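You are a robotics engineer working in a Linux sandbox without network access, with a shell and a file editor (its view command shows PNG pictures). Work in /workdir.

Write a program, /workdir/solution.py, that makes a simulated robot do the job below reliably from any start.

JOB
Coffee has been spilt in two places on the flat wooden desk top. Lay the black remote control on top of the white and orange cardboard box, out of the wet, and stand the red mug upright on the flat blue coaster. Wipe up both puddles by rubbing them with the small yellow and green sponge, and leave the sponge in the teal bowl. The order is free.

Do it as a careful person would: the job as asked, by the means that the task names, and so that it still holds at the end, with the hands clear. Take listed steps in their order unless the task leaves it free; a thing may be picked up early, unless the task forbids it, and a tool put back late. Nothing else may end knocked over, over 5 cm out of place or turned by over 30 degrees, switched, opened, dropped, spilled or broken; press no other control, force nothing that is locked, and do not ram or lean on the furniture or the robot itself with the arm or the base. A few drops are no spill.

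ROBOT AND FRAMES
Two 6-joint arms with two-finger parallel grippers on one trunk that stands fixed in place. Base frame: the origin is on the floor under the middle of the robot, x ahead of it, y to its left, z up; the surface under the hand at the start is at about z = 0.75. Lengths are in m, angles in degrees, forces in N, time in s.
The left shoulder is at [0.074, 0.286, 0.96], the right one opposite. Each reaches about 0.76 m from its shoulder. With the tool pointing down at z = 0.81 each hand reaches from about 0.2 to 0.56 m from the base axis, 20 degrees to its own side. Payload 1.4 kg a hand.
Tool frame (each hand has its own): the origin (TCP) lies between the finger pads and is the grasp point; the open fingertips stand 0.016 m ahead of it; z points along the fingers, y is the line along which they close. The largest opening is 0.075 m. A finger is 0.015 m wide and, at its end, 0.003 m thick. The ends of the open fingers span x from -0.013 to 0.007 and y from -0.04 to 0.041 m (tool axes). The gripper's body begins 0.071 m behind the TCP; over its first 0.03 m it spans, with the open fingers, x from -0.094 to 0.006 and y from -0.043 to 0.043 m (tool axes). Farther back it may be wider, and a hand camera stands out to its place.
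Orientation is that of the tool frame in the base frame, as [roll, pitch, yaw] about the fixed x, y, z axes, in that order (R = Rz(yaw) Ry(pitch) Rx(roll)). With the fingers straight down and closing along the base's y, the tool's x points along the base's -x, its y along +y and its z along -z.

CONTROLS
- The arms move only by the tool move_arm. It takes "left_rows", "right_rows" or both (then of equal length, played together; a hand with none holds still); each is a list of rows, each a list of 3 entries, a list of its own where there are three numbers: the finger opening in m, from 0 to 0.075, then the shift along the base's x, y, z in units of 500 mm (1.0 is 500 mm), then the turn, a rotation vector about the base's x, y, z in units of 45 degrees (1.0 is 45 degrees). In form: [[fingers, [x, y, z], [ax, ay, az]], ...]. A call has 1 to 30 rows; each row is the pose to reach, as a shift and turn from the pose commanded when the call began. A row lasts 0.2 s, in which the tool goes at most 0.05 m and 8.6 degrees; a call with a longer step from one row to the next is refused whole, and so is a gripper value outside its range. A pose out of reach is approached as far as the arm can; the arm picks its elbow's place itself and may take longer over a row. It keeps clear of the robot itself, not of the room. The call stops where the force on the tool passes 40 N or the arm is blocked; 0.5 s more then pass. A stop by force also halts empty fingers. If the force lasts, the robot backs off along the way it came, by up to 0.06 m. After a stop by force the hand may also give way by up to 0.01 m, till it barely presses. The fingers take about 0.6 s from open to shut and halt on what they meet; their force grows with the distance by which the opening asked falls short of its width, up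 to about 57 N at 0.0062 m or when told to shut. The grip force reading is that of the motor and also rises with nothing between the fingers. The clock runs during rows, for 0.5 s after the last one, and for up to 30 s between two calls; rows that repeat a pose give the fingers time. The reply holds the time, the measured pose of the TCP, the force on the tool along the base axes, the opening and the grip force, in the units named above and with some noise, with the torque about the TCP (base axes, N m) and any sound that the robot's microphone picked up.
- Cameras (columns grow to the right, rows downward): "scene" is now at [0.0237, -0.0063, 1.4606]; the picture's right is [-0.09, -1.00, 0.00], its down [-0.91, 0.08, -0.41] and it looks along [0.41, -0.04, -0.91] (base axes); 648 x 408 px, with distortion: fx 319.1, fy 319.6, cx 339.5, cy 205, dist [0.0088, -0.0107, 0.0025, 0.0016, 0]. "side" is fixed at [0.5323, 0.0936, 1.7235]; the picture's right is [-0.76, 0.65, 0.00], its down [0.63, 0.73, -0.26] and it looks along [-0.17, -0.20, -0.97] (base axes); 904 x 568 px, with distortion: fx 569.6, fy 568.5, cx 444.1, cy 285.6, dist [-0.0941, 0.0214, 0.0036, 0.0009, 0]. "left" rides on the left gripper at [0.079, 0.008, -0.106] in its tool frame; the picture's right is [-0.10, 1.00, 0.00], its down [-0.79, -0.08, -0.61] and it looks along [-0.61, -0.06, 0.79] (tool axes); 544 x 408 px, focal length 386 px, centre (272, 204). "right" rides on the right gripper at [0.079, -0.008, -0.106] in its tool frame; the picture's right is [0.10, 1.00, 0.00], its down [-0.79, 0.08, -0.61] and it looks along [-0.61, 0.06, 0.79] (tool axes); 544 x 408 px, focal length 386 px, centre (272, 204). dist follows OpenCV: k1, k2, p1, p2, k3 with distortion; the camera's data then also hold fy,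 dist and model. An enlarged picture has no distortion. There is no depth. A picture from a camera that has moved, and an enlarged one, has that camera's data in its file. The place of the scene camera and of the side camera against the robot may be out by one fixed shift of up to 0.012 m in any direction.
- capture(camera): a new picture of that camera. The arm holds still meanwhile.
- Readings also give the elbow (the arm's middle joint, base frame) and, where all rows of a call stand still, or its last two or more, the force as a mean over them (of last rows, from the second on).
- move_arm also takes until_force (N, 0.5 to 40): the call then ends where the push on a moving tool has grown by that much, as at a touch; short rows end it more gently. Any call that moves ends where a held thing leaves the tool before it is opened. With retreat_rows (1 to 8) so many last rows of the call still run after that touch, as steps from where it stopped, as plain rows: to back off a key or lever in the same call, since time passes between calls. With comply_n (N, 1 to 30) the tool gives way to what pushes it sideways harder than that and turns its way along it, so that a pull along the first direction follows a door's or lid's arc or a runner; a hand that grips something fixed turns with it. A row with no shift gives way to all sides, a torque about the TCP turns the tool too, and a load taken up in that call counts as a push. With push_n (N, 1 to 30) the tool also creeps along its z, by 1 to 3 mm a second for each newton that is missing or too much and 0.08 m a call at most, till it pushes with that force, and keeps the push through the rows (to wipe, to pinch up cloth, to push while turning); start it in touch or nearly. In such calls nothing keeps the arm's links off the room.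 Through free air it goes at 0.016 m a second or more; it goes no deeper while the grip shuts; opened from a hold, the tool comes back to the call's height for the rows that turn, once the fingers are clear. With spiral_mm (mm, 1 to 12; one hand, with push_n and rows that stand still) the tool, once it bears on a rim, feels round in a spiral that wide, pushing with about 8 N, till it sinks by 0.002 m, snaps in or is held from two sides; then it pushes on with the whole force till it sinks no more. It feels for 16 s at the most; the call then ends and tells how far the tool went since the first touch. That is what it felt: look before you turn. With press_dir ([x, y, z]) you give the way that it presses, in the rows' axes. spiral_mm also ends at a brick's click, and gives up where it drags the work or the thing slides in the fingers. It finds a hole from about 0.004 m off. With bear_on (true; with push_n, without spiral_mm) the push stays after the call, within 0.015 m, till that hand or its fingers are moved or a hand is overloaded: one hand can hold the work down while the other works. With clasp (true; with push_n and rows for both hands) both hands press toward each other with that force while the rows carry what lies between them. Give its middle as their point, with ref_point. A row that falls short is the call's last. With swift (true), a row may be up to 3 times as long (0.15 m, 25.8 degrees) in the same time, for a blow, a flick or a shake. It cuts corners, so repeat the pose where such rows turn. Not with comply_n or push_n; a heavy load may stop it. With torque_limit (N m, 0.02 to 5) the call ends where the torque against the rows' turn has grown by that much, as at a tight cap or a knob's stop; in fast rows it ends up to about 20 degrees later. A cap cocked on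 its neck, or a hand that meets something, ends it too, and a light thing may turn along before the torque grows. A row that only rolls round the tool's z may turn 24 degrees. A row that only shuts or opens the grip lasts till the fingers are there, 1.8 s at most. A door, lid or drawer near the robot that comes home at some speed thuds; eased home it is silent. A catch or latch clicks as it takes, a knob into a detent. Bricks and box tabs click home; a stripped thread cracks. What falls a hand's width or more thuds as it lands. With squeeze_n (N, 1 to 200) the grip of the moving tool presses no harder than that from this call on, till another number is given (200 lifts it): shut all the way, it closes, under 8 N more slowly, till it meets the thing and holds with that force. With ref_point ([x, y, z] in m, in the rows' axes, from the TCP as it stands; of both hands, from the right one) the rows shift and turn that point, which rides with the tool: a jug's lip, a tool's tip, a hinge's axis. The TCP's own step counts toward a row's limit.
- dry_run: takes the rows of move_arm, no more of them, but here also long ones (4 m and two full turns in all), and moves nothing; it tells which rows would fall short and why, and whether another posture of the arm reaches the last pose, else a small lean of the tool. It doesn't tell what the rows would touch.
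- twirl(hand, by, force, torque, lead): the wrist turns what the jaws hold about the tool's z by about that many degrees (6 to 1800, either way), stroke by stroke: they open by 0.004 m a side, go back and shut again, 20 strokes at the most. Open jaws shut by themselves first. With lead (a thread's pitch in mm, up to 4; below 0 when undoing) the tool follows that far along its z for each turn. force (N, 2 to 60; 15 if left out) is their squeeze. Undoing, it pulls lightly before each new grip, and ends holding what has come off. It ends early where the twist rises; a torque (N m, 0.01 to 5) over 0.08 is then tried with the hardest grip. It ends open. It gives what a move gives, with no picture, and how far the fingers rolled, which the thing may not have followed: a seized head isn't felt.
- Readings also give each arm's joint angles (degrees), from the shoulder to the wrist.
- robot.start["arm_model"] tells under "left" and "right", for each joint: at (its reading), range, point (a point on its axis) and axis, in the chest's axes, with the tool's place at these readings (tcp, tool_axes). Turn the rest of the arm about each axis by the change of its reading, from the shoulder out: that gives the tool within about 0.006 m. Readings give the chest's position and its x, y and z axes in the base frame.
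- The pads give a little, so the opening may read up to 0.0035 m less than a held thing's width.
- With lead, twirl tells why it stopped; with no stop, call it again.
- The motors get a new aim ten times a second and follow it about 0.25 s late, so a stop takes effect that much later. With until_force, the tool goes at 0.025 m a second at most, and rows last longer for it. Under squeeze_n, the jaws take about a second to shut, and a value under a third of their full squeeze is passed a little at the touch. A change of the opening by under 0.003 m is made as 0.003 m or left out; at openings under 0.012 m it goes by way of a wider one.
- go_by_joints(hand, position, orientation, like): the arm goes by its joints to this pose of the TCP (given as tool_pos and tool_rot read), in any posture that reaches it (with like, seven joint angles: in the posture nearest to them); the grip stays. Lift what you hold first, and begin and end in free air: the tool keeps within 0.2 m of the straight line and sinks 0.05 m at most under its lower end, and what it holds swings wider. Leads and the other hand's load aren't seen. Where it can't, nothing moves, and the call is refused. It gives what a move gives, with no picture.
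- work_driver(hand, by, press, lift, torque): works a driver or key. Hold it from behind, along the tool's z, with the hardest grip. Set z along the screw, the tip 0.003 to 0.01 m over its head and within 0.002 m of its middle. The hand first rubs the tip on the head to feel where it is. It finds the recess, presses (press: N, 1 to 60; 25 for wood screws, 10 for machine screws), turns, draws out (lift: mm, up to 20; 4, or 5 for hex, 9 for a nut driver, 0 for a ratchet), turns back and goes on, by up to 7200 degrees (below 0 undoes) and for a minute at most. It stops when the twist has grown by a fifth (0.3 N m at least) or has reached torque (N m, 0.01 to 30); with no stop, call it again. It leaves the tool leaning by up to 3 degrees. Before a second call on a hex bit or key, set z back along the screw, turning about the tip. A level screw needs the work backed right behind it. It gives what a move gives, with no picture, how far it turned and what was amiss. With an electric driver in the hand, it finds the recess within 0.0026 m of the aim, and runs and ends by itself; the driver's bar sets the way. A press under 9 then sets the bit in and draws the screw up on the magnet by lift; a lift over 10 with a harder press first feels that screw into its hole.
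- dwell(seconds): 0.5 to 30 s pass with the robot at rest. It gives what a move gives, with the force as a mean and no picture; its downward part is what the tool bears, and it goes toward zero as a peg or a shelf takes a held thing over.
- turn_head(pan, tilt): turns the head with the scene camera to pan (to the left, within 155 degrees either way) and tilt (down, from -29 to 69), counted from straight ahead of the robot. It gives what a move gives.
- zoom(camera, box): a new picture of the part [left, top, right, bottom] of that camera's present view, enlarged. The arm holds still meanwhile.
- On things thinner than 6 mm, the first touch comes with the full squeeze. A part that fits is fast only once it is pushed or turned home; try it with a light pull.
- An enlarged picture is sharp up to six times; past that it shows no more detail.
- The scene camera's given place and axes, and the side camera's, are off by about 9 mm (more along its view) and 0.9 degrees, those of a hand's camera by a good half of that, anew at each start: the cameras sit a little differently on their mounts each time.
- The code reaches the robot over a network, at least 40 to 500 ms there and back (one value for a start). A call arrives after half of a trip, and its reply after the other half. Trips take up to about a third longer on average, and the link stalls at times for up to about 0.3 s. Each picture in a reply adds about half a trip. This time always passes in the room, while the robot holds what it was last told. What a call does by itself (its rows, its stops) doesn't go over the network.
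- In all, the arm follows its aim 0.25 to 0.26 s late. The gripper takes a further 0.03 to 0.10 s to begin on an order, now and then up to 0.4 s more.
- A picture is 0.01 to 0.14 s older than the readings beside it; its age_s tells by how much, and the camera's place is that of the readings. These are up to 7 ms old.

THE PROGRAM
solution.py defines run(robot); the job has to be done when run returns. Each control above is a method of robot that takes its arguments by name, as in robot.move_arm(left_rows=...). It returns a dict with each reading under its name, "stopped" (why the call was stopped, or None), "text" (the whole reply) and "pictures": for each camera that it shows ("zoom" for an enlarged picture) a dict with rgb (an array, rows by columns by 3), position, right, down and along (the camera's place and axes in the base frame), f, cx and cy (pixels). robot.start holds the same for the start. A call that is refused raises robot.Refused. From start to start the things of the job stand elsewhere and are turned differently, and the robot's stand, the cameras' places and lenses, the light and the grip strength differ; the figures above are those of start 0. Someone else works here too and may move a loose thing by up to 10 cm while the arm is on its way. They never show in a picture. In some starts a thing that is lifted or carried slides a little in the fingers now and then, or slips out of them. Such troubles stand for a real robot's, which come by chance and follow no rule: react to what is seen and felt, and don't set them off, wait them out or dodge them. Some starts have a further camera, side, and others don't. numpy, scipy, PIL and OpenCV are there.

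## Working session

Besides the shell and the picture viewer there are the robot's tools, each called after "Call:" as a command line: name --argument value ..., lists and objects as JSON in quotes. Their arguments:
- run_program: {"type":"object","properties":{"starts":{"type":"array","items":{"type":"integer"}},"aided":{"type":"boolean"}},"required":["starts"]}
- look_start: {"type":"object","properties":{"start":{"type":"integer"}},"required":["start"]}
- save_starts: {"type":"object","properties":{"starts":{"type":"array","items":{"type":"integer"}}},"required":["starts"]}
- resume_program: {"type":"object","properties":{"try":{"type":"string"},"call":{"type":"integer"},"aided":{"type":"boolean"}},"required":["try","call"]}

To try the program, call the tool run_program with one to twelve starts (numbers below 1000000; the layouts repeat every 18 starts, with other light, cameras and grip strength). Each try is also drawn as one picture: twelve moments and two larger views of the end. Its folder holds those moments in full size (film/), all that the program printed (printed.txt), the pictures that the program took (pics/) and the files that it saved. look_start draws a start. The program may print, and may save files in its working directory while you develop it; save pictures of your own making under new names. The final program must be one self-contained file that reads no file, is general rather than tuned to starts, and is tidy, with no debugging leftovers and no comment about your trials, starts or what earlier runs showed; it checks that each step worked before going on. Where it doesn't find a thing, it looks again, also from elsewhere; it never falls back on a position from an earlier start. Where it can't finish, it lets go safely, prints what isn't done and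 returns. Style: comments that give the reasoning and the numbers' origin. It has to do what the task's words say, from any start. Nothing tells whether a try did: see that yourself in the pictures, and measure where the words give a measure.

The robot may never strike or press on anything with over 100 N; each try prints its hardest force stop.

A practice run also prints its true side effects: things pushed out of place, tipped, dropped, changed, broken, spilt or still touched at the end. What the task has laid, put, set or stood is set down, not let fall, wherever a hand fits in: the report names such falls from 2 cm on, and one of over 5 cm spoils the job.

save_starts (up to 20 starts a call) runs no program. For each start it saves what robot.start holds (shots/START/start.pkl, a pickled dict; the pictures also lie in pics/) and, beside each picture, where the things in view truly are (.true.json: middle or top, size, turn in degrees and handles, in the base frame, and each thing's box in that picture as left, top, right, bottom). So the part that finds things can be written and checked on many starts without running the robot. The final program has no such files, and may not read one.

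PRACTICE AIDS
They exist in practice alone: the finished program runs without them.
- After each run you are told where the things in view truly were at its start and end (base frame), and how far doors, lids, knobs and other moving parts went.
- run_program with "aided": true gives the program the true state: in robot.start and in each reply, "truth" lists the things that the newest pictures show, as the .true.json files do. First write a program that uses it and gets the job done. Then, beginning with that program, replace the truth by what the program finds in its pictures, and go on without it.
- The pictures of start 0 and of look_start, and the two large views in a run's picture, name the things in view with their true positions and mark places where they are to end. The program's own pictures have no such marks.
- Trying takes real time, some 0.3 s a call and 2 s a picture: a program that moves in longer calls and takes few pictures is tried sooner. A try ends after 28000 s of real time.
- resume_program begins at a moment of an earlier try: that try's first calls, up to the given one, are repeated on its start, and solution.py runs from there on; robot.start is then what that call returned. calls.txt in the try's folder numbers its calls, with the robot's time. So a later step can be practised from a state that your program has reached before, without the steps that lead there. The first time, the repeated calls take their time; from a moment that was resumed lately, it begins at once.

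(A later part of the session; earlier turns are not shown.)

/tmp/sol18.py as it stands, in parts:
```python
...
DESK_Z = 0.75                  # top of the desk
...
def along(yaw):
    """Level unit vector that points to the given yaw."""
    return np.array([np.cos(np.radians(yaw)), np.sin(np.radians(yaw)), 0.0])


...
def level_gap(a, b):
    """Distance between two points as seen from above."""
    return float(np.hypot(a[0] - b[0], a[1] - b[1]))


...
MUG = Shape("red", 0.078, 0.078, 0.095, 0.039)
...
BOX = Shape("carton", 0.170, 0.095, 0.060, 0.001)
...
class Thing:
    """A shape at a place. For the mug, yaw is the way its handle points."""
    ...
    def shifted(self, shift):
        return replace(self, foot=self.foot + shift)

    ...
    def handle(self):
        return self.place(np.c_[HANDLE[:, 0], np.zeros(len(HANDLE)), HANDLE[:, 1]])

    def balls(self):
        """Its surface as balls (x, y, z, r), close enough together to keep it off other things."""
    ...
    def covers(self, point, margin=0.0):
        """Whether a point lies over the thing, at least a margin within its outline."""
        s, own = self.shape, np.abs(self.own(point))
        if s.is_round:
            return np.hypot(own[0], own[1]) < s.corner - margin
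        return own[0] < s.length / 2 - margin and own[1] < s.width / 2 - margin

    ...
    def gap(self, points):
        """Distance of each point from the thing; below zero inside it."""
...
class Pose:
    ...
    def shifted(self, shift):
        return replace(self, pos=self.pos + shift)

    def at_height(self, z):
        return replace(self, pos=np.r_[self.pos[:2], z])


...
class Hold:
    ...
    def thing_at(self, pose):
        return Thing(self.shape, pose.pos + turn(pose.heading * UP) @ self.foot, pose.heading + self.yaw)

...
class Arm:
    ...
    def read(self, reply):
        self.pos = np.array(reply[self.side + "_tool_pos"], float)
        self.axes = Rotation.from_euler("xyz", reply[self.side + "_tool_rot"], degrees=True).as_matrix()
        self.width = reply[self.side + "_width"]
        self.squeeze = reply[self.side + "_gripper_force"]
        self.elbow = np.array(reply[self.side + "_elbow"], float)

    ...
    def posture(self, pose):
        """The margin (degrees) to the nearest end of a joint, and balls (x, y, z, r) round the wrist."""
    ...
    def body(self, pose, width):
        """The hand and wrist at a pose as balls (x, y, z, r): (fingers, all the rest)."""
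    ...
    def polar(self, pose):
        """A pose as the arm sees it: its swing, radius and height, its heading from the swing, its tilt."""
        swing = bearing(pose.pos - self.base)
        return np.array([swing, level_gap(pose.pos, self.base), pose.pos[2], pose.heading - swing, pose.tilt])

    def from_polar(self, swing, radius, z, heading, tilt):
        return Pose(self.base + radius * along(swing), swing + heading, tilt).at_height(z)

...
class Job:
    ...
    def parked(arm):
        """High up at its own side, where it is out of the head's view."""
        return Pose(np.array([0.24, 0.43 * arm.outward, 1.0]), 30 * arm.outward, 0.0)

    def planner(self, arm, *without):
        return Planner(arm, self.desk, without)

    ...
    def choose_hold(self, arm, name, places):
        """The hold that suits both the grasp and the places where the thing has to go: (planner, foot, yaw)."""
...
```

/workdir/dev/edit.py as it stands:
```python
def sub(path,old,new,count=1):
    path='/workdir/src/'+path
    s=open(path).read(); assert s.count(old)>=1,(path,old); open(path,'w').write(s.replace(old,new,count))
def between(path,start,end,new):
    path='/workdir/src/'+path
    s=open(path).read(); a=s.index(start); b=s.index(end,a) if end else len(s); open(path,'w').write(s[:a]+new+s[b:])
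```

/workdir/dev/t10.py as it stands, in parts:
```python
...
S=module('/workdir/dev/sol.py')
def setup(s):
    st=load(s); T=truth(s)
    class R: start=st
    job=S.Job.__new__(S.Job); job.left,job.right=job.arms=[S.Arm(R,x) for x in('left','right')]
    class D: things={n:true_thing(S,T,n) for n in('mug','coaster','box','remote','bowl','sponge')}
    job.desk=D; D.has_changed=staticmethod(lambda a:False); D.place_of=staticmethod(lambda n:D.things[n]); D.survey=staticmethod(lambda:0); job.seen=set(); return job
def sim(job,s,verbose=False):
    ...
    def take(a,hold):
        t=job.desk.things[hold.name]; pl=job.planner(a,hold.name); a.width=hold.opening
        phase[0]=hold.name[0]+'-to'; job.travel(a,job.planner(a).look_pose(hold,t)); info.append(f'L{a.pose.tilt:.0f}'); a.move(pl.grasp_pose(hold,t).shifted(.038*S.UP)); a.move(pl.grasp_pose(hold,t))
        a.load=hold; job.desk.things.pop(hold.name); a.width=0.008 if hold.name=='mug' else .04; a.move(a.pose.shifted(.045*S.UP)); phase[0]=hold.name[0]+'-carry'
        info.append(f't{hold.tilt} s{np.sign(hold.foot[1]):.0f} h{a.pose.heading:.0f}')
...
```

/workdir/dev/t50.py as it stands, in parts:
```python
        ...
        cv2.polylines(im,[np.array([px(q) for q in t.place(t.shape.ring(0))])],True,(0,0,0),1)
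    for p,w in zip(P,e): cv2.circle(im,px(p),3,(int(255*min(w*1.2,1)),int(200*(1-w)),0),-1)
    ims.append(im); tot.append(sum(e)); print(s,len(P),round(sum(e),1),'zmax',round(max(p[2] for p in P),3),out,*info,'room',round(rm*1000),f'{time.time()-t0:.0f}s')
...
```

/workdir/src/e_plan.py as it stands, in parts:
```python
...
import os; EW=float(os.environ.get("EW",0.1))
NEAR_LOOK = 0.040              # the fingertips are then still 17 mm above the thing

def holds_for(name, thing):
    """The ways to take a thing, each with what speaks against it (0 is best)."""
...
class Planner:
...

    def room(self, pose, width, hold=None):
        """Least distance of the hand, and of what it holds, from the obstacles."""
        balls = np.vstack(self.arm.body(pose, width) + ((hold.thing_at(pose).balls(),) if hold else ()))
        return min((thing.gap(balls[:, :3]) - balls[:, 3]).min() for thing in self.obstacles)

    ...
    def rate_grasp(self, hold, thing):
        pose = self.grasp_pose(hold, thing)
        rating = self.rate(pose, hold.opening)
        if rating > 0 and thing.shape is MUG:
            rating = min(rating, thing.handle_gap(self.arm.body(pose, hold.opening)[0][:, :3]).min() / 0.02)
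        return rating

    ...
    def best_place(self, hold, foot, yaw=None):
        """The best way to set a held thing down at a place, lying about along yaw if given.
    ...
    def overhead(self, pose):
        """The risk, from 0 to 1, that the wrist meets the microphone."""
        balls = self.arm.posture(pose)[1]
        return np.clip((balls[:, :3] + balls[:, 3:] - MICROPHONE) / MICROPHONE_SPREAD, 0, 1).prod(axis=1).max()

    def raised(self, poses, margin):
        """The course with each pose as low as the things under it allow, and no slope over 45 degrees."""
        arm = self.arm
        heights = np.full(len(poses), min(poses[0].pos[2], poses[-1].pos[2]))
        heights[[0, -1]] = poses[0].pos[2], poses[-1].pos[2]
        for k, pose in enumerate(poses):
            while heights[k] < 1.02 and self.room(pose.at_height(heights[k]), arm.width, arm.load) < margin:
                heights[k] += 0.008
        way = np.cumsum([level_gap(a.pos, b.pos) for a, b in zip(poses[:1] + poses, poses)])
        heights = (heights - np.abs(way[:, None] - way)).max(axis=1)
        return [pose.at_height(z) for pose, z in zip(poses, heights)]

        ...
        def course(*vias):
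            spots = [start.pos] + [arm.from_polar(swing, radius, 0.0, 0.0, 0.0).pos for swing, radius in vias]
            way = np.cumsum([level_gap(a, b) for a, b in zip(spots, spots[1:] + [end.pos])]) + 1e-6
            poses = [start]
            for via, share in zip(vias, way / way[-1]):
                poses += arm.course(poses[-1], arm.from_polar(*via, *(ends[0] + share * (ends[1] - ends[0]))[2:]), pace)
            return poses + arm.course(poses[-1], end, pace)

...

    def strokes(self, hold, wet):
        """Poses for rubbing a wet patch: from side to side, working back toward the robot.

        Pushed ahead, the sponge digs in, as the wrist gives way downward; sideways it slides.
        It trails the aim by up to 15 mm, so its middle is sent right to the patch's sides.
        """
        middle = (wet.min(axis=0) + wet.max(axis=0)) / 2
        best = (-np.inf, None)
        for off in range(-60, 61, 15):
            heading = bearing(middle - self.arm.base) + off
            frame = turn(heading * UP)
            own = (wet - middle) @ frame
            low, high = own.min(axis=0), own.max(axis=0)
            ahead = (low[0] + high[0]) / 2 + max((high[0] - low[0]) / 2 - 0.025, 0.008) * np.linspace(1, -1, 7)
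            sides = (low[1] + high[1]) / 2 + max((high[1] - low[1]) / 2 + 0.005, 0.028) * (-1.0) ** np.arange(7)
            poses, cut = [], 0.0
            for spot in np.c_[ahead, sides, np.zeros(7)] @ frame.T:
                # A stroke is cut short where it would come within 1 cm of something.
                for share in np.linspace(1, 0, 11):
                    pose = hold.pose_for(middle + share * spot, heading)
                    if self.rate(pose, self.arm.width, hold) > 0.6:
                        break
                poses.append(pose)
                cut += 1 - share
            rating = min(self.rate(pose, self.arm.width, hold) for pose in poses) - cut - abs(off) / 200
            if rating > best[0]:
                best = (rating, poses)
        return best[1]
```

```bash
cd /workdir; cp src_v18/e_plan.py src/e_plan.py; bash dev/build.sh; cd dev; cat > t52.py <<'E'
"""mug's hold with the box shifted at random, with and without the remote on it"""
import sys,time; from t10 import *
from dataclasses import replace
rng=np.random.default_rng(int(sys.argv[1])); res=[]
for s in range(int(sys.argv[1]),18,2):
    job=setup(s); base=dict(job.desk.things); arm=job.left; arm.pose=job.parked(arm); out=[]
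    while len(out)<8:
        b=base['box'].shifted(rng.uniform(.04,.1)*S.along(rng.uniform(0,360)))
        B=b.balls()[:,:3]; oy=MIC.OFF[s]
        if min(base[n].gap(B).min() for n in('mug','coaster','remote'))<0.01 or B[:,1].max()>0.30+oy[1] or B[:,0].min()<0.25+oy[0]: continue
        r=[]
        for on in(0,1):
            job.desk.things=dict(base,box=b)
            if on: job.desk.things['remote']=S.Thing(S.REMOTE,b.foot+.06*S.UP,b.yaw+rng.uniform(-15,15))
            goal=base['coaster'].foot+.014*S.UP; pl=job.planner(arm,'mug','coaster')
            try:
                h=job.choose_hold(arm,'mug',[(pl,goal,None)]); rt,ag,pose=pl.best_place(h,goal)
                r.append(f'{h.tilt}:{rt:.1f}:{MIC.gap(MIC.balls(arm,pose.pos+.045*S.UP,pose.axes),MIC.mic(s))*1000:.0f}')
            except S.Setback: r.append('NONE')
        out.append('/'.join(r))
    print(s,*out,flush=True)
E
(timeout 550 python3 t52.py 0 > /tmp/o0.txt &  timeout 550 python3 t52.py 1 > /tmp/o1.txt; wait); cat /tmp/o0.txt /tmp/o1.txt | sort -n
```

```text
0 56:1.0:69/56:1.0:74 56:1.0:53/50:0.8:38 56:1.0:53/56:1.0:6 56:1.0:69/56:1.0:74 56:1.0:69/56:1.0:74 56:1.0:53/56:0.9:79 56:1.0:53/50:0.9:69 56:1.0:53/50:1.0:38
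1 56:1.0:74/50:0.8:67 56:1.0:74/50:0.8:67 56:1.0:74/56:1.0:74 56:1.0:74/56:1.0:74 56:1.0:74/56:1.0:74 56:1.0:74/56:1.0:76 56:1.0:74/56:0.9:21 56:1.0:74/56:1.0:74
2 56:1.0:67/56:1.0:21 56:1.0:67/56:1.0:15 56:1.0:67/56:1.0:15 56:1.0:67/50:1.0:59 56:1.0:67/56:1.0:79 56:1.0:67/56:1.0:79 56:1.0:67/50:0.8:51 56:1.0:67/56:1.0:67
3 56:1.0:101/56:1.0:101 56:1.0:101/56:1.0:101 56:1.0:101/56:1.0:101 56:1.0:101/56:1.0:101 56:1.0:101/56:1.0:101 56:1.0:101/56:1.0:101 56:1.0:101/56:1.0:101 56:1.0:101/56:1.0:111
4 56:1.0:72/56:1.0:72 56:1.0:72/56:1.0:72 56:1.0:72/56:1.0:72 50:1.0:76/56:1.0:107 50:1.0:76/50:1.0:76 56:1.0:72/56:1.0:72 56:1.0:72/56:1.0:72 56:1.0:72/56:1.0:72
5 56:1.0:93/56:1.0:102 56:1.0:85/56:1.0:85 56:1.0:85/56:1.0:77 56:1.0:85/56:1.0:93 56:1.0:85/56:1.0:85 56:1.0:85/56:1.0:85 56:1.0:85/56:1.0:85 56:1.0:85/56:1.0:85
6 56:1.0:73/50:0.9:46 56:1.0:73/50:1.0:30 50:1.0:56/50:0.8:56 56:1.0:73/50:0.8:56 56:1.0:73/50:1.0:30 50:1.0:56/50:1.0:66 56:1.0:73/50:0.8:56 56:1.0:73/50:0.9:46
7 50:1.0:48/50:1.0:48 56:1.0:67/50:1.0:48 56:1.0:67/56:1.0:67 56:1.0:67/50:1.0:48 50:1.0:48/50:1.0:48 56:1.0:67/50:1.0:48 56:1.0:67/50:0.8:48 50:1.0:48/50:1.0:48
8 56:1.0:47/56:1.0:47 56:1.0:47/56:1.0:62 50:1.0:31/56:1.0:57 56:1.0:47/56:1.0:47 56:1.0:47/56:1.0:47 56:1.0:47/56:1.0:47 56:1.0:47/56:1.0:47 56:1.0:47/56:1.0:47
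9 56:1.0:74/56:1.0:74 56:1.0:74/56:1.0:74 56:1.0:74/56:1.0:74 56:1.0:74/56:1.0:74 56:1.0:74/56:1.0:74 56:1.0:74/56:1.0:74 56:1.0:74/56:1.0:74 56:1.0:74/56:1.0:74
10 56:1.0:75/56:1.0:75 56:1.0:75/50:0.8:64 56:1.0:75/56:1.0:75 56:1.0:75/56:1.0:75 50:1.0:64/50:1.0:64 56:1.0:75/50:0.8:64 56:1.0:75/50:0.8:64 56:1.0:75/56:1.0:86
11 56:1.0:84/56:1.0:84 56:1.0:84/56:1.0:84 56:1.0:84/56:1.0:84 56:1.0:84/56:1.0:84 50:1.0:69/50:1.0:69 56:1.0:84/56:1.0:84 56:1.0:84/56:1.0:84 50:1.0:69/56:1.0:84
12 56:1.0:75/50:0.9:75 56:1.0:75/56:1.0:80 56:1.0:72/56:0.9:80 56:1.0:75/56:1.0:80 56:1.0:75/56:1.0:75 56:0.9:87/56:0.9:87 56:1.0:75/56:1.0:80 56:1.0:72/56:0.9:87
13 56:1.0:74/56:1.0:59 56:1.0:74/56:1.0:20 56:1.0:74/56:1.0:59 56:1.0:74/50:0.8:48 56:1.0:74/56:0.6:77 56:1.0:74/50:0.8:48 56:1.0:74/50:0.8:48 56:1.0:74/50:0.8:48
14 56:1.0:48/50:0.8:44 50:1.0:58/50:1.0:66 50:1.0:44/50:0.8:44 50:1.0:44/50:0.8:44 50:1.0:44/50:1.0:3 50:1.0:51/50:0.8:51 50:1.0:58/50:1.0:65 56:1.0:61/50:0.8:44
15 56:1.0:58/56:0.8:72 56:1.0:58/50:0.8:28 56:1.0:58/50:0.8:28 56:1.0:58/50:1.0:15 56:1.0:58/50:0.8:28 56:1.0:58/56:1.0:79 56:1.0:58/50:0.8:28 56:1.0:58/56:0.8:72
16 56:1.0:62/56:1.0:62 56:1.0:62/56:1.0:62 56:1.0:62/56:1.0:62 56:1.0:62/56:1.0:62 56:1.0:62/56:1.0:62 56:1.0:62/56:1.0:62 56:1.0:62/56:1.0:62 56:1.0:73/56:1.0:73
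17 56:1.0:83/56:1.0:83 56:1.0:83/56:1.0:83 56:1.0:83/56:1.0:83 56:1.0:83/56:1.0:83 56:1.0:83/56:1.0:83 56:1.0:83/56:1.0:85 56:1.0:83/56:1.0:83 56:1.0:83/56:1.0:83
```

```bash
cd /workdir; python3 - <<'E'
import sys; sys.path.insert(0,'dev')
from edit import *
sub('e_plan.py','''    def room(self, pose, width, hold=None):
        """Least distance of the hand, and of what it holds, from the obstacles."""
        balls = np.vstack(self.arm.body(pose, width) + ((hold.thing_at(pose).balls(),) if hold else ()))
''','''    def balls(self, pose, width, hold):
        return np.vstack(self.arm.body(pose, width) + ((hold.thing_at(pose).balls(),) if hold else ()))

    def room(self, pose, width, hold=None):
        """Least distance of the hand, and of what it holds, from the obstacles."""
        balls = self.balls(pose, width, hold)
''')
between('e_plan.py','    def raised(','    def strokes(','''    def clear_height(self, pose, margin):
        """The least height of a pose at which the hand and its load pass a margin clear of the things."""
        balls, height = self.balls(pose, self.arm.width, self.arm.load), DESK_Z
        for thing in self.obstacles:
            # Measured at this height, the way to the mug takes in all of its handle.
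            beside = thing.gap(np.c_[balls[:, :2], np.full(len(balls), thing.foot[2] + 0.6 * thing.shape.height)])
            over = (balls[:, 3] + margin) ** 2 - np.maximum(beside, 0) ** 2
            lifts = thing.top + np.sqrt(over[over > 0]) - balls[over > 0, 2]
            height = max(height, pose.pos[2] + lifts.max(initial=-1.0))
        return min(height, 1.02)

    def raised(self, poses, margin):
        """The course with each pose as low as the things under it allow, and no slope over 45 degrees."""
        heights = np.full(len(poses), min(poses[0].pos[2], poses[-1].pos[2]))
        heights[[0, -1]] = poses[0].pos[2], poses[-1].pos[2]
        heights = np.maximum(heights, [self.clear_height(pose, margin) for pose in poses])
        way = np.cumsum([level_gap(a.pos, b.pos) for a, b in zip(poses[:1] + poses, poses)])
        heights = (heights - np.abs(way[:, None] - way)).max(axis=1)
        return [pose.at_height(z) for pose, z in zip(poses, heights)]

    def tumble(self, pose):
        """The risk, from 0 to about 1, that a carried mug would tip over if it slipped out here.

        It lands on its foot from low over free desk, but not on an edge; and nearer to
        the robot than it stood, the desk may end.
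        """
        load = self.arm.load
        if not load or load.shape is not MUG:
            return 0.0
        foot = load.thing_at(pose).foot
        edges = [thing.shape.height for thing in self.obstacles
                 if thing.covers(foot, -MUG.corner) and not thing.covers(foot, 0.01)]
        is_near = foot[0] < self.arm.taken_from.foot[0] + self.arm.offset[0] - 0.015
        return np.sqrt(sum(edges) / BOX.height) + 20 * (foot[2] - DESK_Z) ** 2 + is_near

    def way_to(self, end, margin, pace):
        """A course to above the end: direct, or round by a point where that is safer.

        A wrist near the microphone or a joint near its end is a present danger; a slip is rare.
        """
        arm, start = self.arm, self.arm.pose

        def rated(*corners):
            poses = [start]
            for corner in corners:
                poses += arm.course(poses[-1], corner, pace)
            poses = self.raised(poses, margin)
            risk = sum(self.overhead(pose) ** 2 + 0.1 * max(3 - arm.posture(pose)[0], 0) + EW * self.tumble(pose)
                       for pose in poses)
            return risk + LW * len(poses), risk, poses

        options = [rated(end)]
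        if options[0][1] > 0.001:
            ends = np.array([arm.polar(start), arm.polar(end)])
            for swing in np.linspace(ends[:, 0].min() - 25, ends[:, 0].max(), 7):
                for radius in (0.30, 0.37, 0.43, 0.50, 0.56):
                    via = arm.from_polar(swing, radius, 0.0, 0.0, 0.0).pos
                    before, after = level_gap(start.pos, via), level_gap(via, end.pos)
                    mix = (after * ends[0] + before * ends[1]) / (before + after)
                    options.append(rated(arm.from_polar(swing, radius, *mix[2:]), end))
        return min(options, key=lambda option: option[0])[2]

''')
sub('e_plan.py','NEAR_LOOK = 0.040','import os; EW=float(os.environ.get("EW",0.01)); LW=float(os.environ.get("LW",0.001))\nNEAR_LOOK = 0.040')
s=open('dev/t10.py').read()
s=s.replace("a.load=hold; job.desk.things.pop(hold.name)","a.load=hold; a.taken_from=job.desk.things.pop(hold.name)")
open('dev/t10.py','w').write(s)
s=open('dev/t50.py').read()
s=s.replace("cv2.circle(im,px(p),3,","cv2.circle(im,px(p),int((p[2]-.75)*50),")
open('dev/t50.py','w').write(s)
E
bash dev/build.sh; cd dev; (ORD=-1 EW=0.01 timeout 570 python3 t50.py > /tmp/o1.txt; ) ; cat /tmp/o1.txt
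```

```text
0 37 1.4 zmax 0.84  r-to  149/ 8/29 r-carry   54/15/20 r-back   44/ 8/33 m-to  116/ 8/29 m-carry   43/23/37 m-back   55/ 8/30 L20 t35 s0 h-0 >h-90 L10 t50 s-1 h-83 >h11 room 20 4s
1 30 1.3 zmax 0.835  r-to   95/ 8/27 r-carry   35/21/17 r-back   27/ 8/28 m-to  117/ 8/25 m-carry   63/15/30 m-back   75/ 8/29 L10 t25 s0 h2 >h-71 L10 t50 s-1 h-55 >h22 room 20 3s
2 40 1.8 zmax 0.841  r-to  131/ 8/28 r-carry   62/15/19 r-back   54/ 8/32 m-to  124/ 8/23 m-carry   56/21/40 m-back   70/ 8/31 L10 t25 s0 h0 >h-83 L10 t50 s-1 h-16 >h39 room 20 4s
3 29 6.7 zmax 0.857  r-to  119/ 8/25 r-carry  165/21/17 r-back  144/ 8/25 m-to  149/ 8/25 m-carry   98/21/29 m-back  108/ 8/29 L10 t30 s0 h0 >h66 L10 t50 s-1 h-56 >h35 room 20 3s
4 12 1.2 zmax 0.807  r-to  135/ 8/30 r-carry  149/11/20 r-back  151/ 8/22 m-to  128/ 8/29 m-carry   78/27/12 m-back   82/ 8/28 L20 t40 s0 h7 >h21 L20 t56 s-1 h30 >h8 room 58 3s
5 28 1.2 zmax 0.838  r-to  119/ 8/26 r-carry  107/14/18 r-back  115/ 8/25 m-to  149/ 8/24 m-carry   94/19/28 m-back  103/ 8/29 L10 t40 s0 h-0 >h80 L10 t56 s-1 h-40 >h36 room 33 4s
6 21 4.7 zmax 0.857  r-to  140/ 8/29 r-carry   56/14/20 r-back   47/ 8/33 m-to  133/ 8/25 m-carry   54/15/21 m-back   78/ 8/25 L20 t40 s0 h2 >h-90 L10 t50 s-1 h-60 >h34 room 20 4s
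7 38 1.8 zmax 0.849  r-to   94/ 8/28 r-carry   53/19/21 r-back   42/ 8/29 m-to   73/ 8/26 m-carry   76/ 5/38 m-back   78/ 8/26 L10 t25 s0 h7 >h-90 L10 t56 s1 h37 >h40 room 20 4s
8 20 1.1 zmax 0.807  r-to  149/ 8/29 r-carry  128/ 9/20 r-back  154/ 8/21 m-to  118/ 8/28 m-carry   54/25/20 m-back   68/ 8/29 L20 t30 s0 h-0 >h5 L10 t56 s-1 h36 >h24 room 46 3s
9 24 1.1 zmax 0.807  r-to  173/ 8/27 r-carry  127/28/20 r-back  131/ 8/22 m-to  171/ 8/22 m-carry   82/14/24 m-back   87/ 8/34 L10 t40 s0 h-0 >h18 L20 t56 s-1 h-33 >h29 room 97 4s
10 29 1.2 zmax 0.843  r-to  119/ 8/25 r-carry   90/17/21 r-back   97/ 8/28 m-to  145/ 8/24 m-carry   89/18/29 m-back   94/ 8/28 L10 t25 s0 h0 >h84 L10 t56 s-1 h-43 >h52 room 20 4s
11 13 1.2 zmax 0.807  r-to  103/ 8/29 r-carry  103/10/20 r-back  129/ 8/20 m-to   67/ 8/27 m-carry   61/38/13 m-back   75/ 8/24 L20 t40 s0 h3 >h27 L10 t56 s-1 h16 >h16 room 28 3s
12 29 2.7 zmax 0.843  r-to  131/ 8/27 r-carry  104/13/17 r-back  113/ 7/26 m-to  116/ 8/23 m-carry   71/20/29 m-back   79/ 8/30 L10 t25 s0 h0 >h76 L10 t50 s-1 h-41 >h23 room 20 4s
13 30 1.6 zmax 0.837  r-to  150/ 3/28 r-carry   69/ 3/19 r-back   56/ 8/32 m-to  146/ 8/26 m-carry   52/12/30 m-back   60/ 8/34 L20 t25 s0 h0 >h-80 L10 t50 s-1 h50 >h4 room 20 5s
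14 34 1.7 zmax 0.835  r-to   83/ 8/29 r-carry   38/14/21 r-back   33/ 8/29 m-to   89/ 8/32 m-carry   50/26/34 m-back   65/ 8/24 L10 t25 s0 h1 >h-91 L10 t50 s-1 h-103 >h33 room 20 4s
15 33 3.4 zmax 0.853  r-to  186/ 8/29 r-carry  126/14/16 r-back  134/ 8/26 m-to  144/ 8/23 m-carry   48/14/33 m-back   61/ 8/33 L20 t35 s0 h0 >h71 L10 t50 s-1 h-33 >h29 room 21 4s
16 18 1.0 zmax 0.833  r-to  173/ 8/27 r-carry  101/14/28 r-back  104/ 8/24 m-to  158/ 8/28 m-carry   68/16/18 m-back   81/ 8/34 L10 t30 s0 h-0 >h41 L10 t56 s-1 h53 >h32 room 59 5s
17 18 1.0 zmax 0.823  r-to  149/ 8/28 r-carry  144/14/16 r-back  119/ 8/23 m-to  105/ 8/25 m-carry   86/15/18 m-back   85/ 8/29 L20 t25 s0 h-0 >h32 L10 t56 s-1 h-50 >h17 room 89 2s
mean 2.0088888888888894
```

View /workdir/a.png

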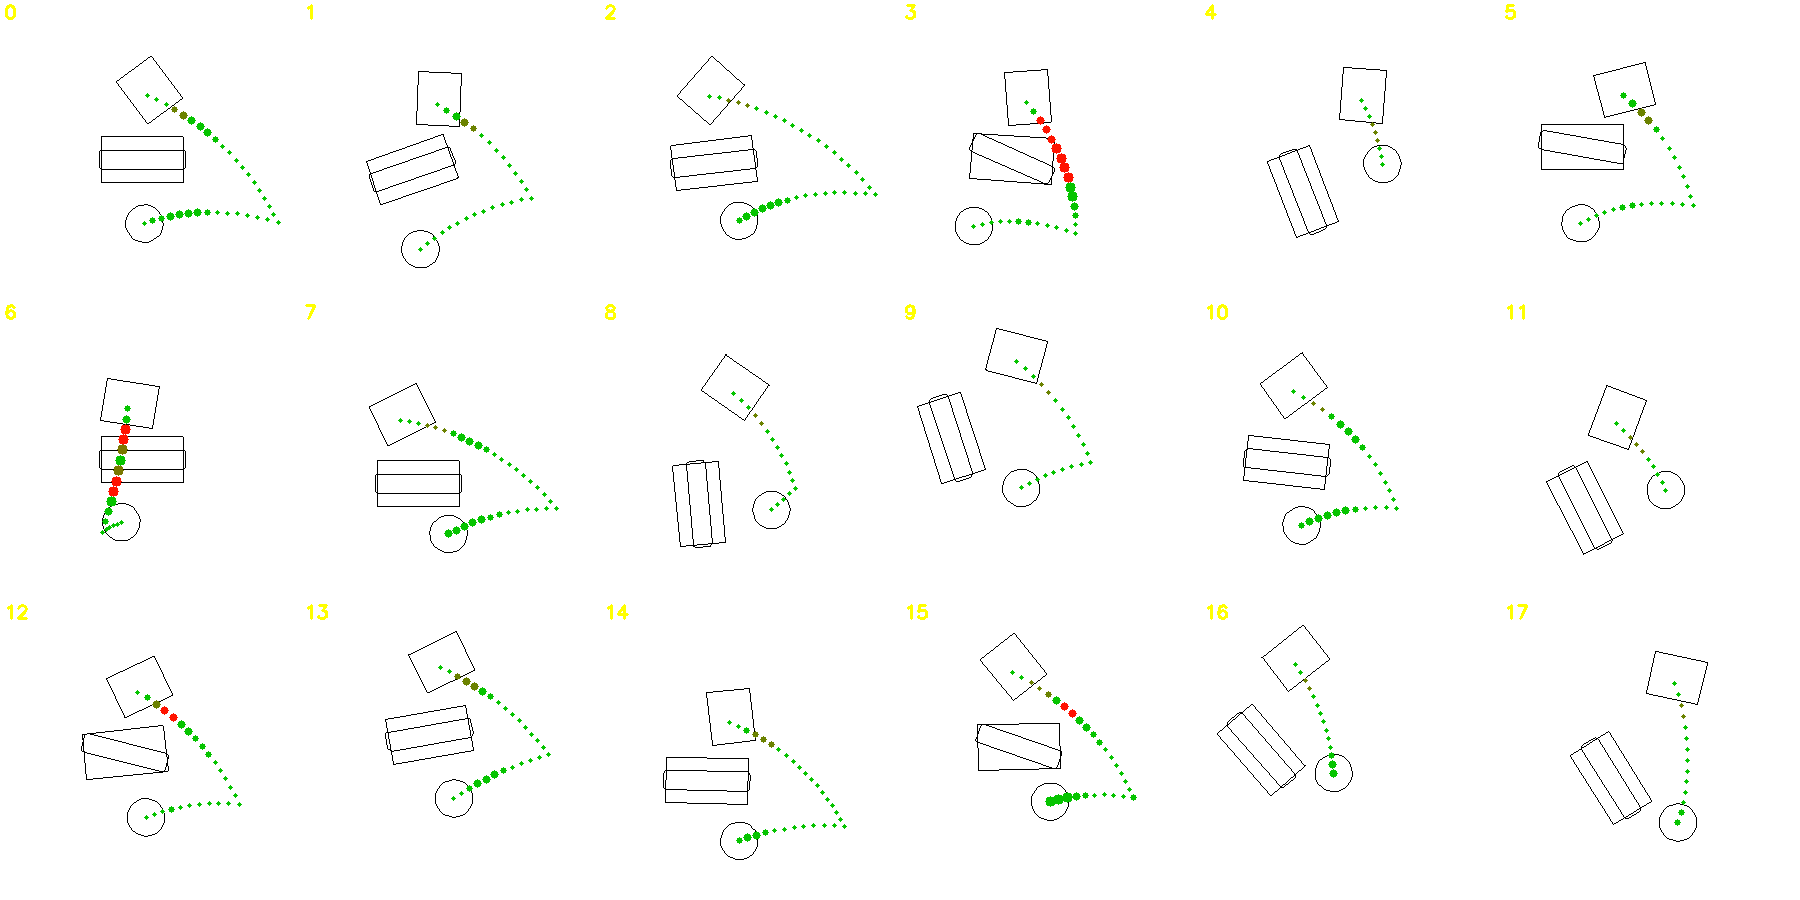

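```bash
cd /workdir; python3 - <<'E'
import sys; sys.path.insert(0,'dev')
from edit import *
between('e_plan.py','    def way_to(','    def strokes(','''    def way_to(self, end, margin, pace):
        """A course to above the end: direct, or round by a point or two where that is safer.

        A wrist near the microphone or a joint near its end is a present danger; a slip is rare.
        """
        arm, start = self.arm, self.arm.pose
        first, last = arm.polar(start), arm.polar(end)

        def rated(swing, *radii):
            spots = [start.pos] + [arm.base + radius * along(swing) for radius in radii] + [end.pos]
            way = np.cumsum([level_gap(a, b) + 1e-6 for a, b in itertools.pairwise(spots)])
            poses = [start]
            for radius, share in zip(radii, way / way[-1]):
                poses += arm.course(poses[-1], arm.from_polar(swing, radius, *(first + share * (last - first))[2:]), pace)
            poses = self.raised(poses + arm.course(poses[-1], end, pace), margin)
            risk = sum(self.overhead(pose) ** 2 + 0.1 * max(3 - arm.posture(pose)[0], 0) + EW * self.tumble(pose)
                       for pose in poses)
            return risk + LW * len(poses), risk, poses

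        options = [rated(first[0])]
        if options[0][1] > 0.001:
            lanes = [np.interp(shares, (0, 1), (first[1], last[1])) for shares in ((0.15, 0.85), (0.3, 0.7))]
            options += [rated(swing, *radii) for radii in [(0.30,), (0.43,), (0.56,), *lanes]
                        for swing in np.linspace(min(first[0], last[0]) - 25, max(first[0], last[0]), 8)]
        return min(options, key=lambda option: option[0])[2]

''')
E
bash dev/build.sh; cd dev; (ORD=-1 EW=0.01 timeout 570 python3 t50.py > /tmp/o1.txt; ) ; cat /tmp/o1.txt
```

```text
0 37 1.4 zmax 0.84  r-to  152/ 8/29 r-carry   54/15/20 r-back   44/ 8/35 m-to  116/ 8/29 m-carry   43/23/37 m-back   55/ 8/28 L20 t35 s0 h-0 >h-90 L10 t50 s-1 h-83 >h11 room 20 5s
1 30 1.3 zmax 0.835  r-to   96/ 8/28 r-carry   35/21/17 r-back   27/ 8/29 m-to  117/ 8/25 m-carry   62/15/30 m-back   75/ 8/28 L10 t25 s0 h2 >h-71 L10 t50 s-1 h-55 >h22 room 20 4s
2 33 3.1 zmax 0.847  r-to  134/ 8/28 r-carry   62/15/19 r-back   54/ 8/33 m-to  124/ 8/23 m-carry   56/21/33 m-back   70/ 8/32 L10 t25 s0 h0 >h-83 L10 t50 s-1 h-16 >h39 room 20 5s
3 31 2.7 zmax 0.842  r-to  133/ 8/25 r-carry  165/21/17 r-back  139/ 8/25 m-to  149/ 8/25 m-carry  100/21/31 m-back  108/ 8/28 L10 t30 s0 h0 >h66 L10 t50 s-1 h-56 >h35 room 20 4s
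4 12 1.2 zmax 0.807  r-to  152/ 8/30 r-carry  149/11/20 r-back  151/ 8/22 m-to  121/ 8/28 m-carry   78/27/12 m-back   82/ 8/28 L20 t40 s0 h7 >h21 L20 t56 s-1 h30 >h8 room 58 3s
5 25 1.5 zmax 0.839  r-to  133/ 8/26 r-carry  107/14/18 r-back  115/ 8/29 m-to  149/ 8/24 m-carry   93/19/25 m-back  100/ 8/26 L10 t40 s0 h-0 >h80 L10 t56 s-1 h-40 >h36 room 33 5s
6 21 4.7 zmax 0.857  r-to  142/ 8/30 r-carry   56/14/20 r-back   47/ 8/34 m-to  133/ 8/25 m-carry   54/15/21 m-back   78/ 8/27 L20 t40 s0 h2 >h-90 L10 t50 s-1 h-60 >h34 room 20 4s
7 34 4.3 zmax 0.854  r-to   96/ 8/28 r-carry   53/19/21 r-back   42/ 8/30 m-to   73/ 8/26 m-carry   76/16/34 m-back   56/ 8/26 L10 t25 s0 h7 >h-90 L10 t56 s1 h37 >h40 room 20 5s
8 19 1.0 zmax 0.807  r-to  152/ 8/29 r-carry  128/ 9/20 r-back  154/ 8/21 m-to  111/ 8/28 m-carry   54/25/19 m-back   68/ 8/30 L20 t30 s0 h-0 >h5 L10 t56 s-1 h36 >h24 room 46 3s
9 22 1.1 zmax 0.807  r-to  166/ 8/27 r-carry  127/19/26 r-back  131/ 8/22 m-to  171/ 8/22 m-carry   82/14/22 m-back   87/ 8/34 L10 t40 s0 h-0 >h18 L20 t56 s-1 h-33 >h29 room 97 4s
10 28 1.2 zmax 0.833  r-to  134/ 8/25 r-carry   90/17/21 r-back   97/ 8/26 m-to  145/ 8/24 m-carry   89/18/28 m-back   94/ 8/28 L10 t25 s0 h0 >h84 L10 t56 s-1 h-43 >h52 room 20 4s
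11 13 1.2 zmax 0.807  r-to   97/ 8/28 r-carry  103/10/20 r-back  129/ 8/20 m-to   60/ 8/27 m-carry   61/38/13 m-back   75/ 8/24 L20 t40 s0 h3 >h27 L10 t56 s-1 h16 >h16 room 28 3s
12 27 2.1 zmax 0.842  r-to  134/ 8/27 r-carry  104/13/17 r-back  113/ 7/27 m-to  116/ 8/23 m-carry   71/20/27 m-back   79/ 8/28 L10 t25 s0 h0 >h76 L10 t50 s-1 h-41 >h23 room 20 4s
13 28 1.6 zmax 0.841  r-to  189/ 3/28 r-carry   69/ 3/22 r-back   56/ 8/36 m-to  154/ 8/26 m-carry   52/12/28 m-back   60/ 8/35 L20 t25 s0 h0 >h-80 L10 t50 s-1 h50 >h4 room 20 5s
14 33 1.3 zmax 0.841  r-to   98/ 8/29 r-carry   38/14/20 r-back   33/ 8/30 m-to   89/ 8/32 m-carry   50/26/33 m-back   60/ 8/25 L10 t25 s0 h1 >h-91 L10 t50 s-1 h-103 >h33 room 20 4s
15 31 1.6 zmax 0.851  r-to  189/ 8/28 r-carry  126/14/16 r-back  134/ 8/26 m-to  144/ 8/23 m-carry   48/14/31 m-back   61/ 8/31 L20 t35 s0 h0 >h71 L10 t50 s-1 h-33 >h29 room 21 5s
16 18 1.0 zmax 0.833  r-to  166/ 8/27 r-carry  101/14/28 r-back  104/ 8/24 m-to  161/ 8/27 m-carry   68/16/18 m-back   81/ 8/35 L10 t30 s0 h-0 >h41 L10 t56 s-1 h53 >h32 room 59 5s
17 18 1.0 zmax 0.826  r-to  152/ 8/28 r-carry  144/14/16 r-back  119/ 8/23 m-to  105/ 8/25 m-carry   86/15/18 m-back   89/ 8/30 L20 t25 s0 h-0 >h32 L10 t56 s-1 h-50 >h17 room 89 3s
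mean 1.855
```

View /workdir/a.png

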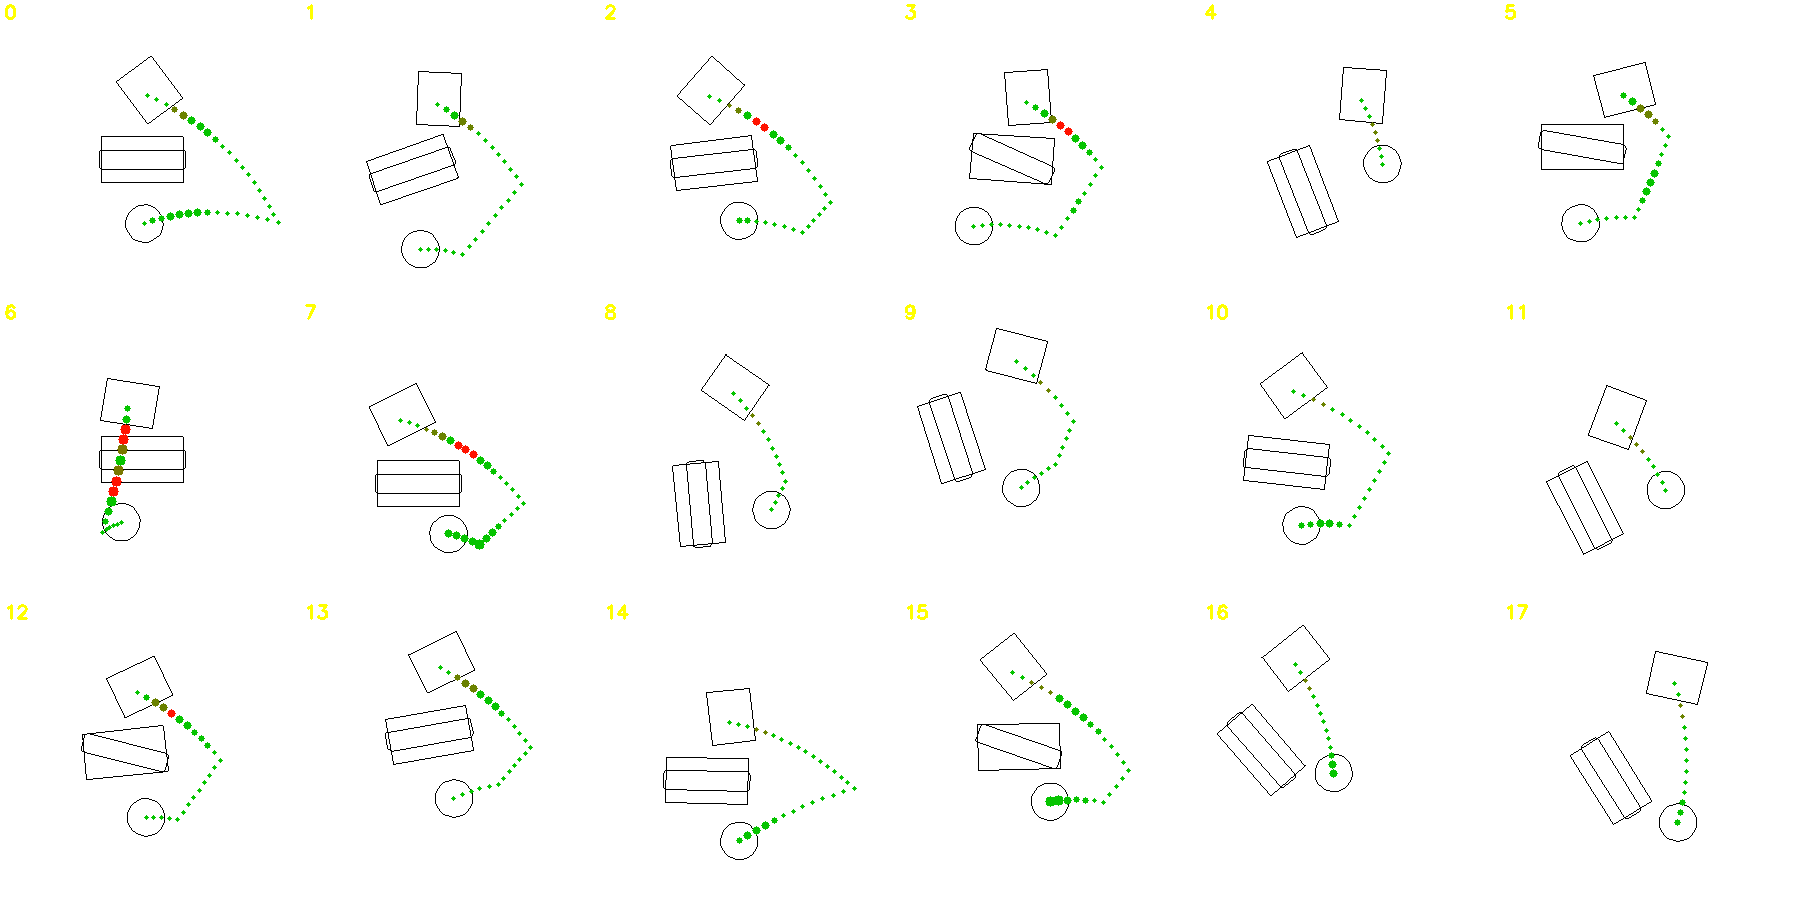

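```bash
cd /workdir; sed -i 's/for shares in ((0.15, 0.85), (0.3, 0.7))/for shares in ((0.15, 1.0), (0.3, 0.8))/; s/"EW",0.01/"EW",0.02/' src/e_plan.py; bash dev/build.sh; cd dev; cat > t53.py <<'E'
from t10 import *
for s in map(int,sys.argv[1:]):
  for first in (1,0):
    job=setup(s); arm=job.left; D=job.desk.things
    if not first: D['mug']=S.Thing(S.MUG,D['coaster'].foot+.014*S.UP,0.)
    pl=job.planner(arm,'remote'); th=job.planner(arm,'remote','box'); goal=D['box'].foot+.06*S.UP; R=[]
    for h,ag in S.holds_for('remote',D['remote']):
        g=pl.rate_grasp(h,D['remote'])
        if g>0:
            r,d,p=th.best_place(h,goal,D['box'].yaw)
            if p: R.append((round(min(g,r)-ag-d,2),h.tilt,h.foot[0],h.aside,round(g,2),round(r,2),round(d,2),round(p.heading)))
    print(s,'first' if first else 'later',[tuple(map(float,x)) for x in sorted(R)[::-1][:2]])
E
timeout 550 python3 t53.py 0 1 2 3 4 5 6 7 8 9 10 11 12 13 14 15 16 17
```

```text
0 first [(0.63, 35.0, 0.0, 0.0, 1.0, 1.0, 0.27, -90.0), (0.57, 40.0, 0.0, 0.0, 1.0, 1.0, 0.28, -90.0)]
0 later [(0.63, 35.0, 0.0, 0.0, 1.0, 1.0, 0.27, -90.0), (0.57, 40.0, 0.0, 0.0, 1.0, 1.0, 0.28, -90.0)]
1 first [(0.8, 25.0, 0.0, 0.0, 1.0, 1.0, 0.2, -71.0), (0.76, 20.0, 0.0, 0.0, 1.0, 1.0, 0.19, -71.0)]
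1 later [(0.8, 25.0, 0.0, 0.0, 1.0, 1.0, 0.2, -71.0), (0.76, 20.0, 0.0, 0.0, 1.0, 1.0, 0.19, -71.0)]
2 first [(0.71, 25.0, 0.0, 0.0, 1.0, 1.0, 0.29, -83.0), (0.67, 30.0, 0.0, 0.0, 1.0, 1.0, 0.28, -83.0)]
2 later [(0.71, 25.0, 0.0, 0.0, 1.0, 1.0, 0.29, -83.0), (0.67, 30.0, 0.0, 0.0, 1.0, 1.0, 0.28, -83.0)]
3 first [(-0.08, 30.0, 0.045, -0.004, 0.48, 0.87, 0.19, 76.0), (-0.09, 25.0, 0.045, -0.004, 0.47, 1.0, 0.24, 76.0)]
3 later [(-0.08, 30.0, 0.045, -0.004, 0.48, 0.87, 0.19, 76.0), (-0.09, 25.0, 0.045, -0.004, 0.47, 1.0, 0.24, 76.0)]
4 first [(0.67, 40.0, 0.0, -0.004, 0.9, 1.0, 0.0, 21.0), (0.63, 35.0, 0.0, 0.0, 0.73, 1.0, 0.0, 21.0)]
4 later [(0.84, 40.0, 0.0, 0.0, 0.99, 1.0, 0.0, 21.0), (0.82, 35.0, 0.025, 0.0, 1.0, 1.0, 0.0, 21.0)]
5 first [(0.33, 40.0, 0.025, 0.0, 1.0, 1.0, 0.44, 80.0), (0.3, 35.0, 0.025, 0.0, 1.0, 1.0, 0.52, 80.0)]
5 later [(0.33, 40.0, 0.025, 0.0, 1.0, 1.0, 0.44, 80.0), (0.3, 35.0, 0.025, 0.0, 1.0, 1.0, 0.52, 80.0)]
6 first [(0.57, 40.0, 0.0, 0.0, 1.0, 1.0, 0.28, -90.0), (0.49, 40.0, 0.0, 0.004, 1.0, 1.0, 0.28, -90.0)]
6 later [(0.57, 40.0, 0.0, 0.0, 1.0, 1.0, 0.28, -90.0), (0.49, 40.0, 0.0, 0.004, 1.0, 1.0, 0.28, -90.0)]
7 first [(0.89, 25.0, 0.0, 0.0, 1.0, 1.0, 0.11, -90.0), (0.85, 20.0, 0.0, 0.0, 1.0, 1.0, 0.1, -90.0)]
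7 later [(0.89, 25.0, 0.0, 0.0, 1.0, 1.0, 0.11, -90.0), (0.85, 20.0, 0.0, 0.0, 1.0, 1.0, 0.1, -90.0)]
8 first [(0.79, 30.0, 0.0, 0.0, 0.84, 1.0, 0.0, 5.0), (0.77, 35.0, 0.0, -0.004, 0.95, 1.0, 0.0, 5.0)]
8 later [(0.9, 35.0, 0.0, 0.0, 1.0, 1.0, 0.0, 5.0), (0.88, 30.0, 0.025, 0.0, 1.0, 1.0, 0.0, 5.0)]
9 first [(0.59, 40.0, 0.025, 0.0, 1.0, 1.0, 0.19, 18.0), (0.56, 35.0, 0.025, 0.0, 1.0, 1.0, 0.27, 18.0)]
9 later [(0.59, 40.0, 0.025, 0.0, 1.0, 1.0, 0.19, 18.0), (0.56, 35.0, 0.025, 0.0, 1.0, 1.0, 0.27, 18.0)]
10 first [(0.59, 25.0, 0.025, 0.0, 1.0, 1.0, 0.34, 84.0), (0.58, 35.0, 0.0, 0.0, 1.0, 1.0, 0.32, 84.0)]
10 later [(0.59, 25.0, 0.025, 0.0, 1.0, 1.0, 0.34, 84.0), (0.58, 35.0, 0.0, 0.0, 1.0, 1.0, 0.32, 84.0)]
11 first [(0.54, 40.0, 0.0, -0.004, 0.77, 1.0, 0.0, 27.0), (0.5, 40.0, 0.0, 0.0, 0.65, 1.0, 0.0, 27.0)]
11 later [(0.78, 40.0, 0.025, 0.0, 1.0, 1.0, 0.0, 27.0), (0.7, 40.0, 0.025, 0.004, 1.0, 1.0, 0.0, 27.0)]
12 first [(0.52, 25.0, 0.025, 0.0, 1.0, 0.98, 0.39, 76.0), (0.44, 25.0, 0.025, -0.004, 1.0, 0.98, 0.39, 76.0)]
12 later [(0.52, 25.0, 0.025, 0.0, 1.0, 0.98, 0.39, 76.0), (0.44, 25.0, 0.025, -0.004, 1.0, 0.98, 0.39, 76.0)]
13 first [(-0.29, 25.0, 0.0, 0.0, 0.32, 1.0, 0.61, -80.0), (-0.3, 30.0, 0.045, -0.004, 0.74, 1.0, 0.66, -60.0)]
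13 later [(0.01, 40.0, 0.025, -0.004, 0.85, 1.0, 0.53, -70.0), (-0.03, 40.0, 0.025, 0.0, 0.72, 1.0, 0.53, -70.0)]
14 first [(0.85, 25.0, 0.0, 0.0, 1.0, 1.0, 0.15, -91.0), (0.79, 30.0, 0.0, 0.0, 1.0, 1.0, 0.16, -91.0)]
14 later [(0.85, 25.0, 0.0, 0.0, 1.0, 1.0, 0.15, -91.0), (0.79, 30.0, 0.0, 0.0, 1.0, 1.0, 0.16, -91.0)]
15 first [(0.46, 40.0, 0.0, 0.0, 1.0, 0.97, 0.37, 71.0), (0.46, 35.0, 0.0, 0.0, 1.0, 1.0, 0.44, 71.0)]
15 later [(0.46, 40.0, 0.0, 0.0, 1.0, 0.97, 0.37, 71.0), (0.46, 35.0, 0.0, 0.0, 1.0, 1.0, 0.44, 71.0)]
16 first [(0.58, 30.0, 0.0, 0.0, 0.98, 1.0, 0.35, 41.0), (0.52, 30.0, 0.0, -0.004, 1.0, 1.0, 0.35, 41.0)]
16 later [(0.64, 40.0, 0.025, 0.0, 1.0, 1.0, 0.13, 41.0), (0.63, 35.0, 0.025, 0.0, 1.0, 1.0, 0.2, 41.0)]
17 first [(0.39, 25.0, 0.045, -0.004, 0.71, 1.0, 0.0, 32.0), (0.38, 25.0, 0.045, 0.0, 0.62, 1.0, 0.0, 32.0)]
17 later [(0.89, 35.0, 0.0, 0.0, 1.0, 1.0, 0.01, 32.0), (0.88, 30.0, 0.025, 0.0, 1.0, 1.0, 0.0, 32.0)]
```

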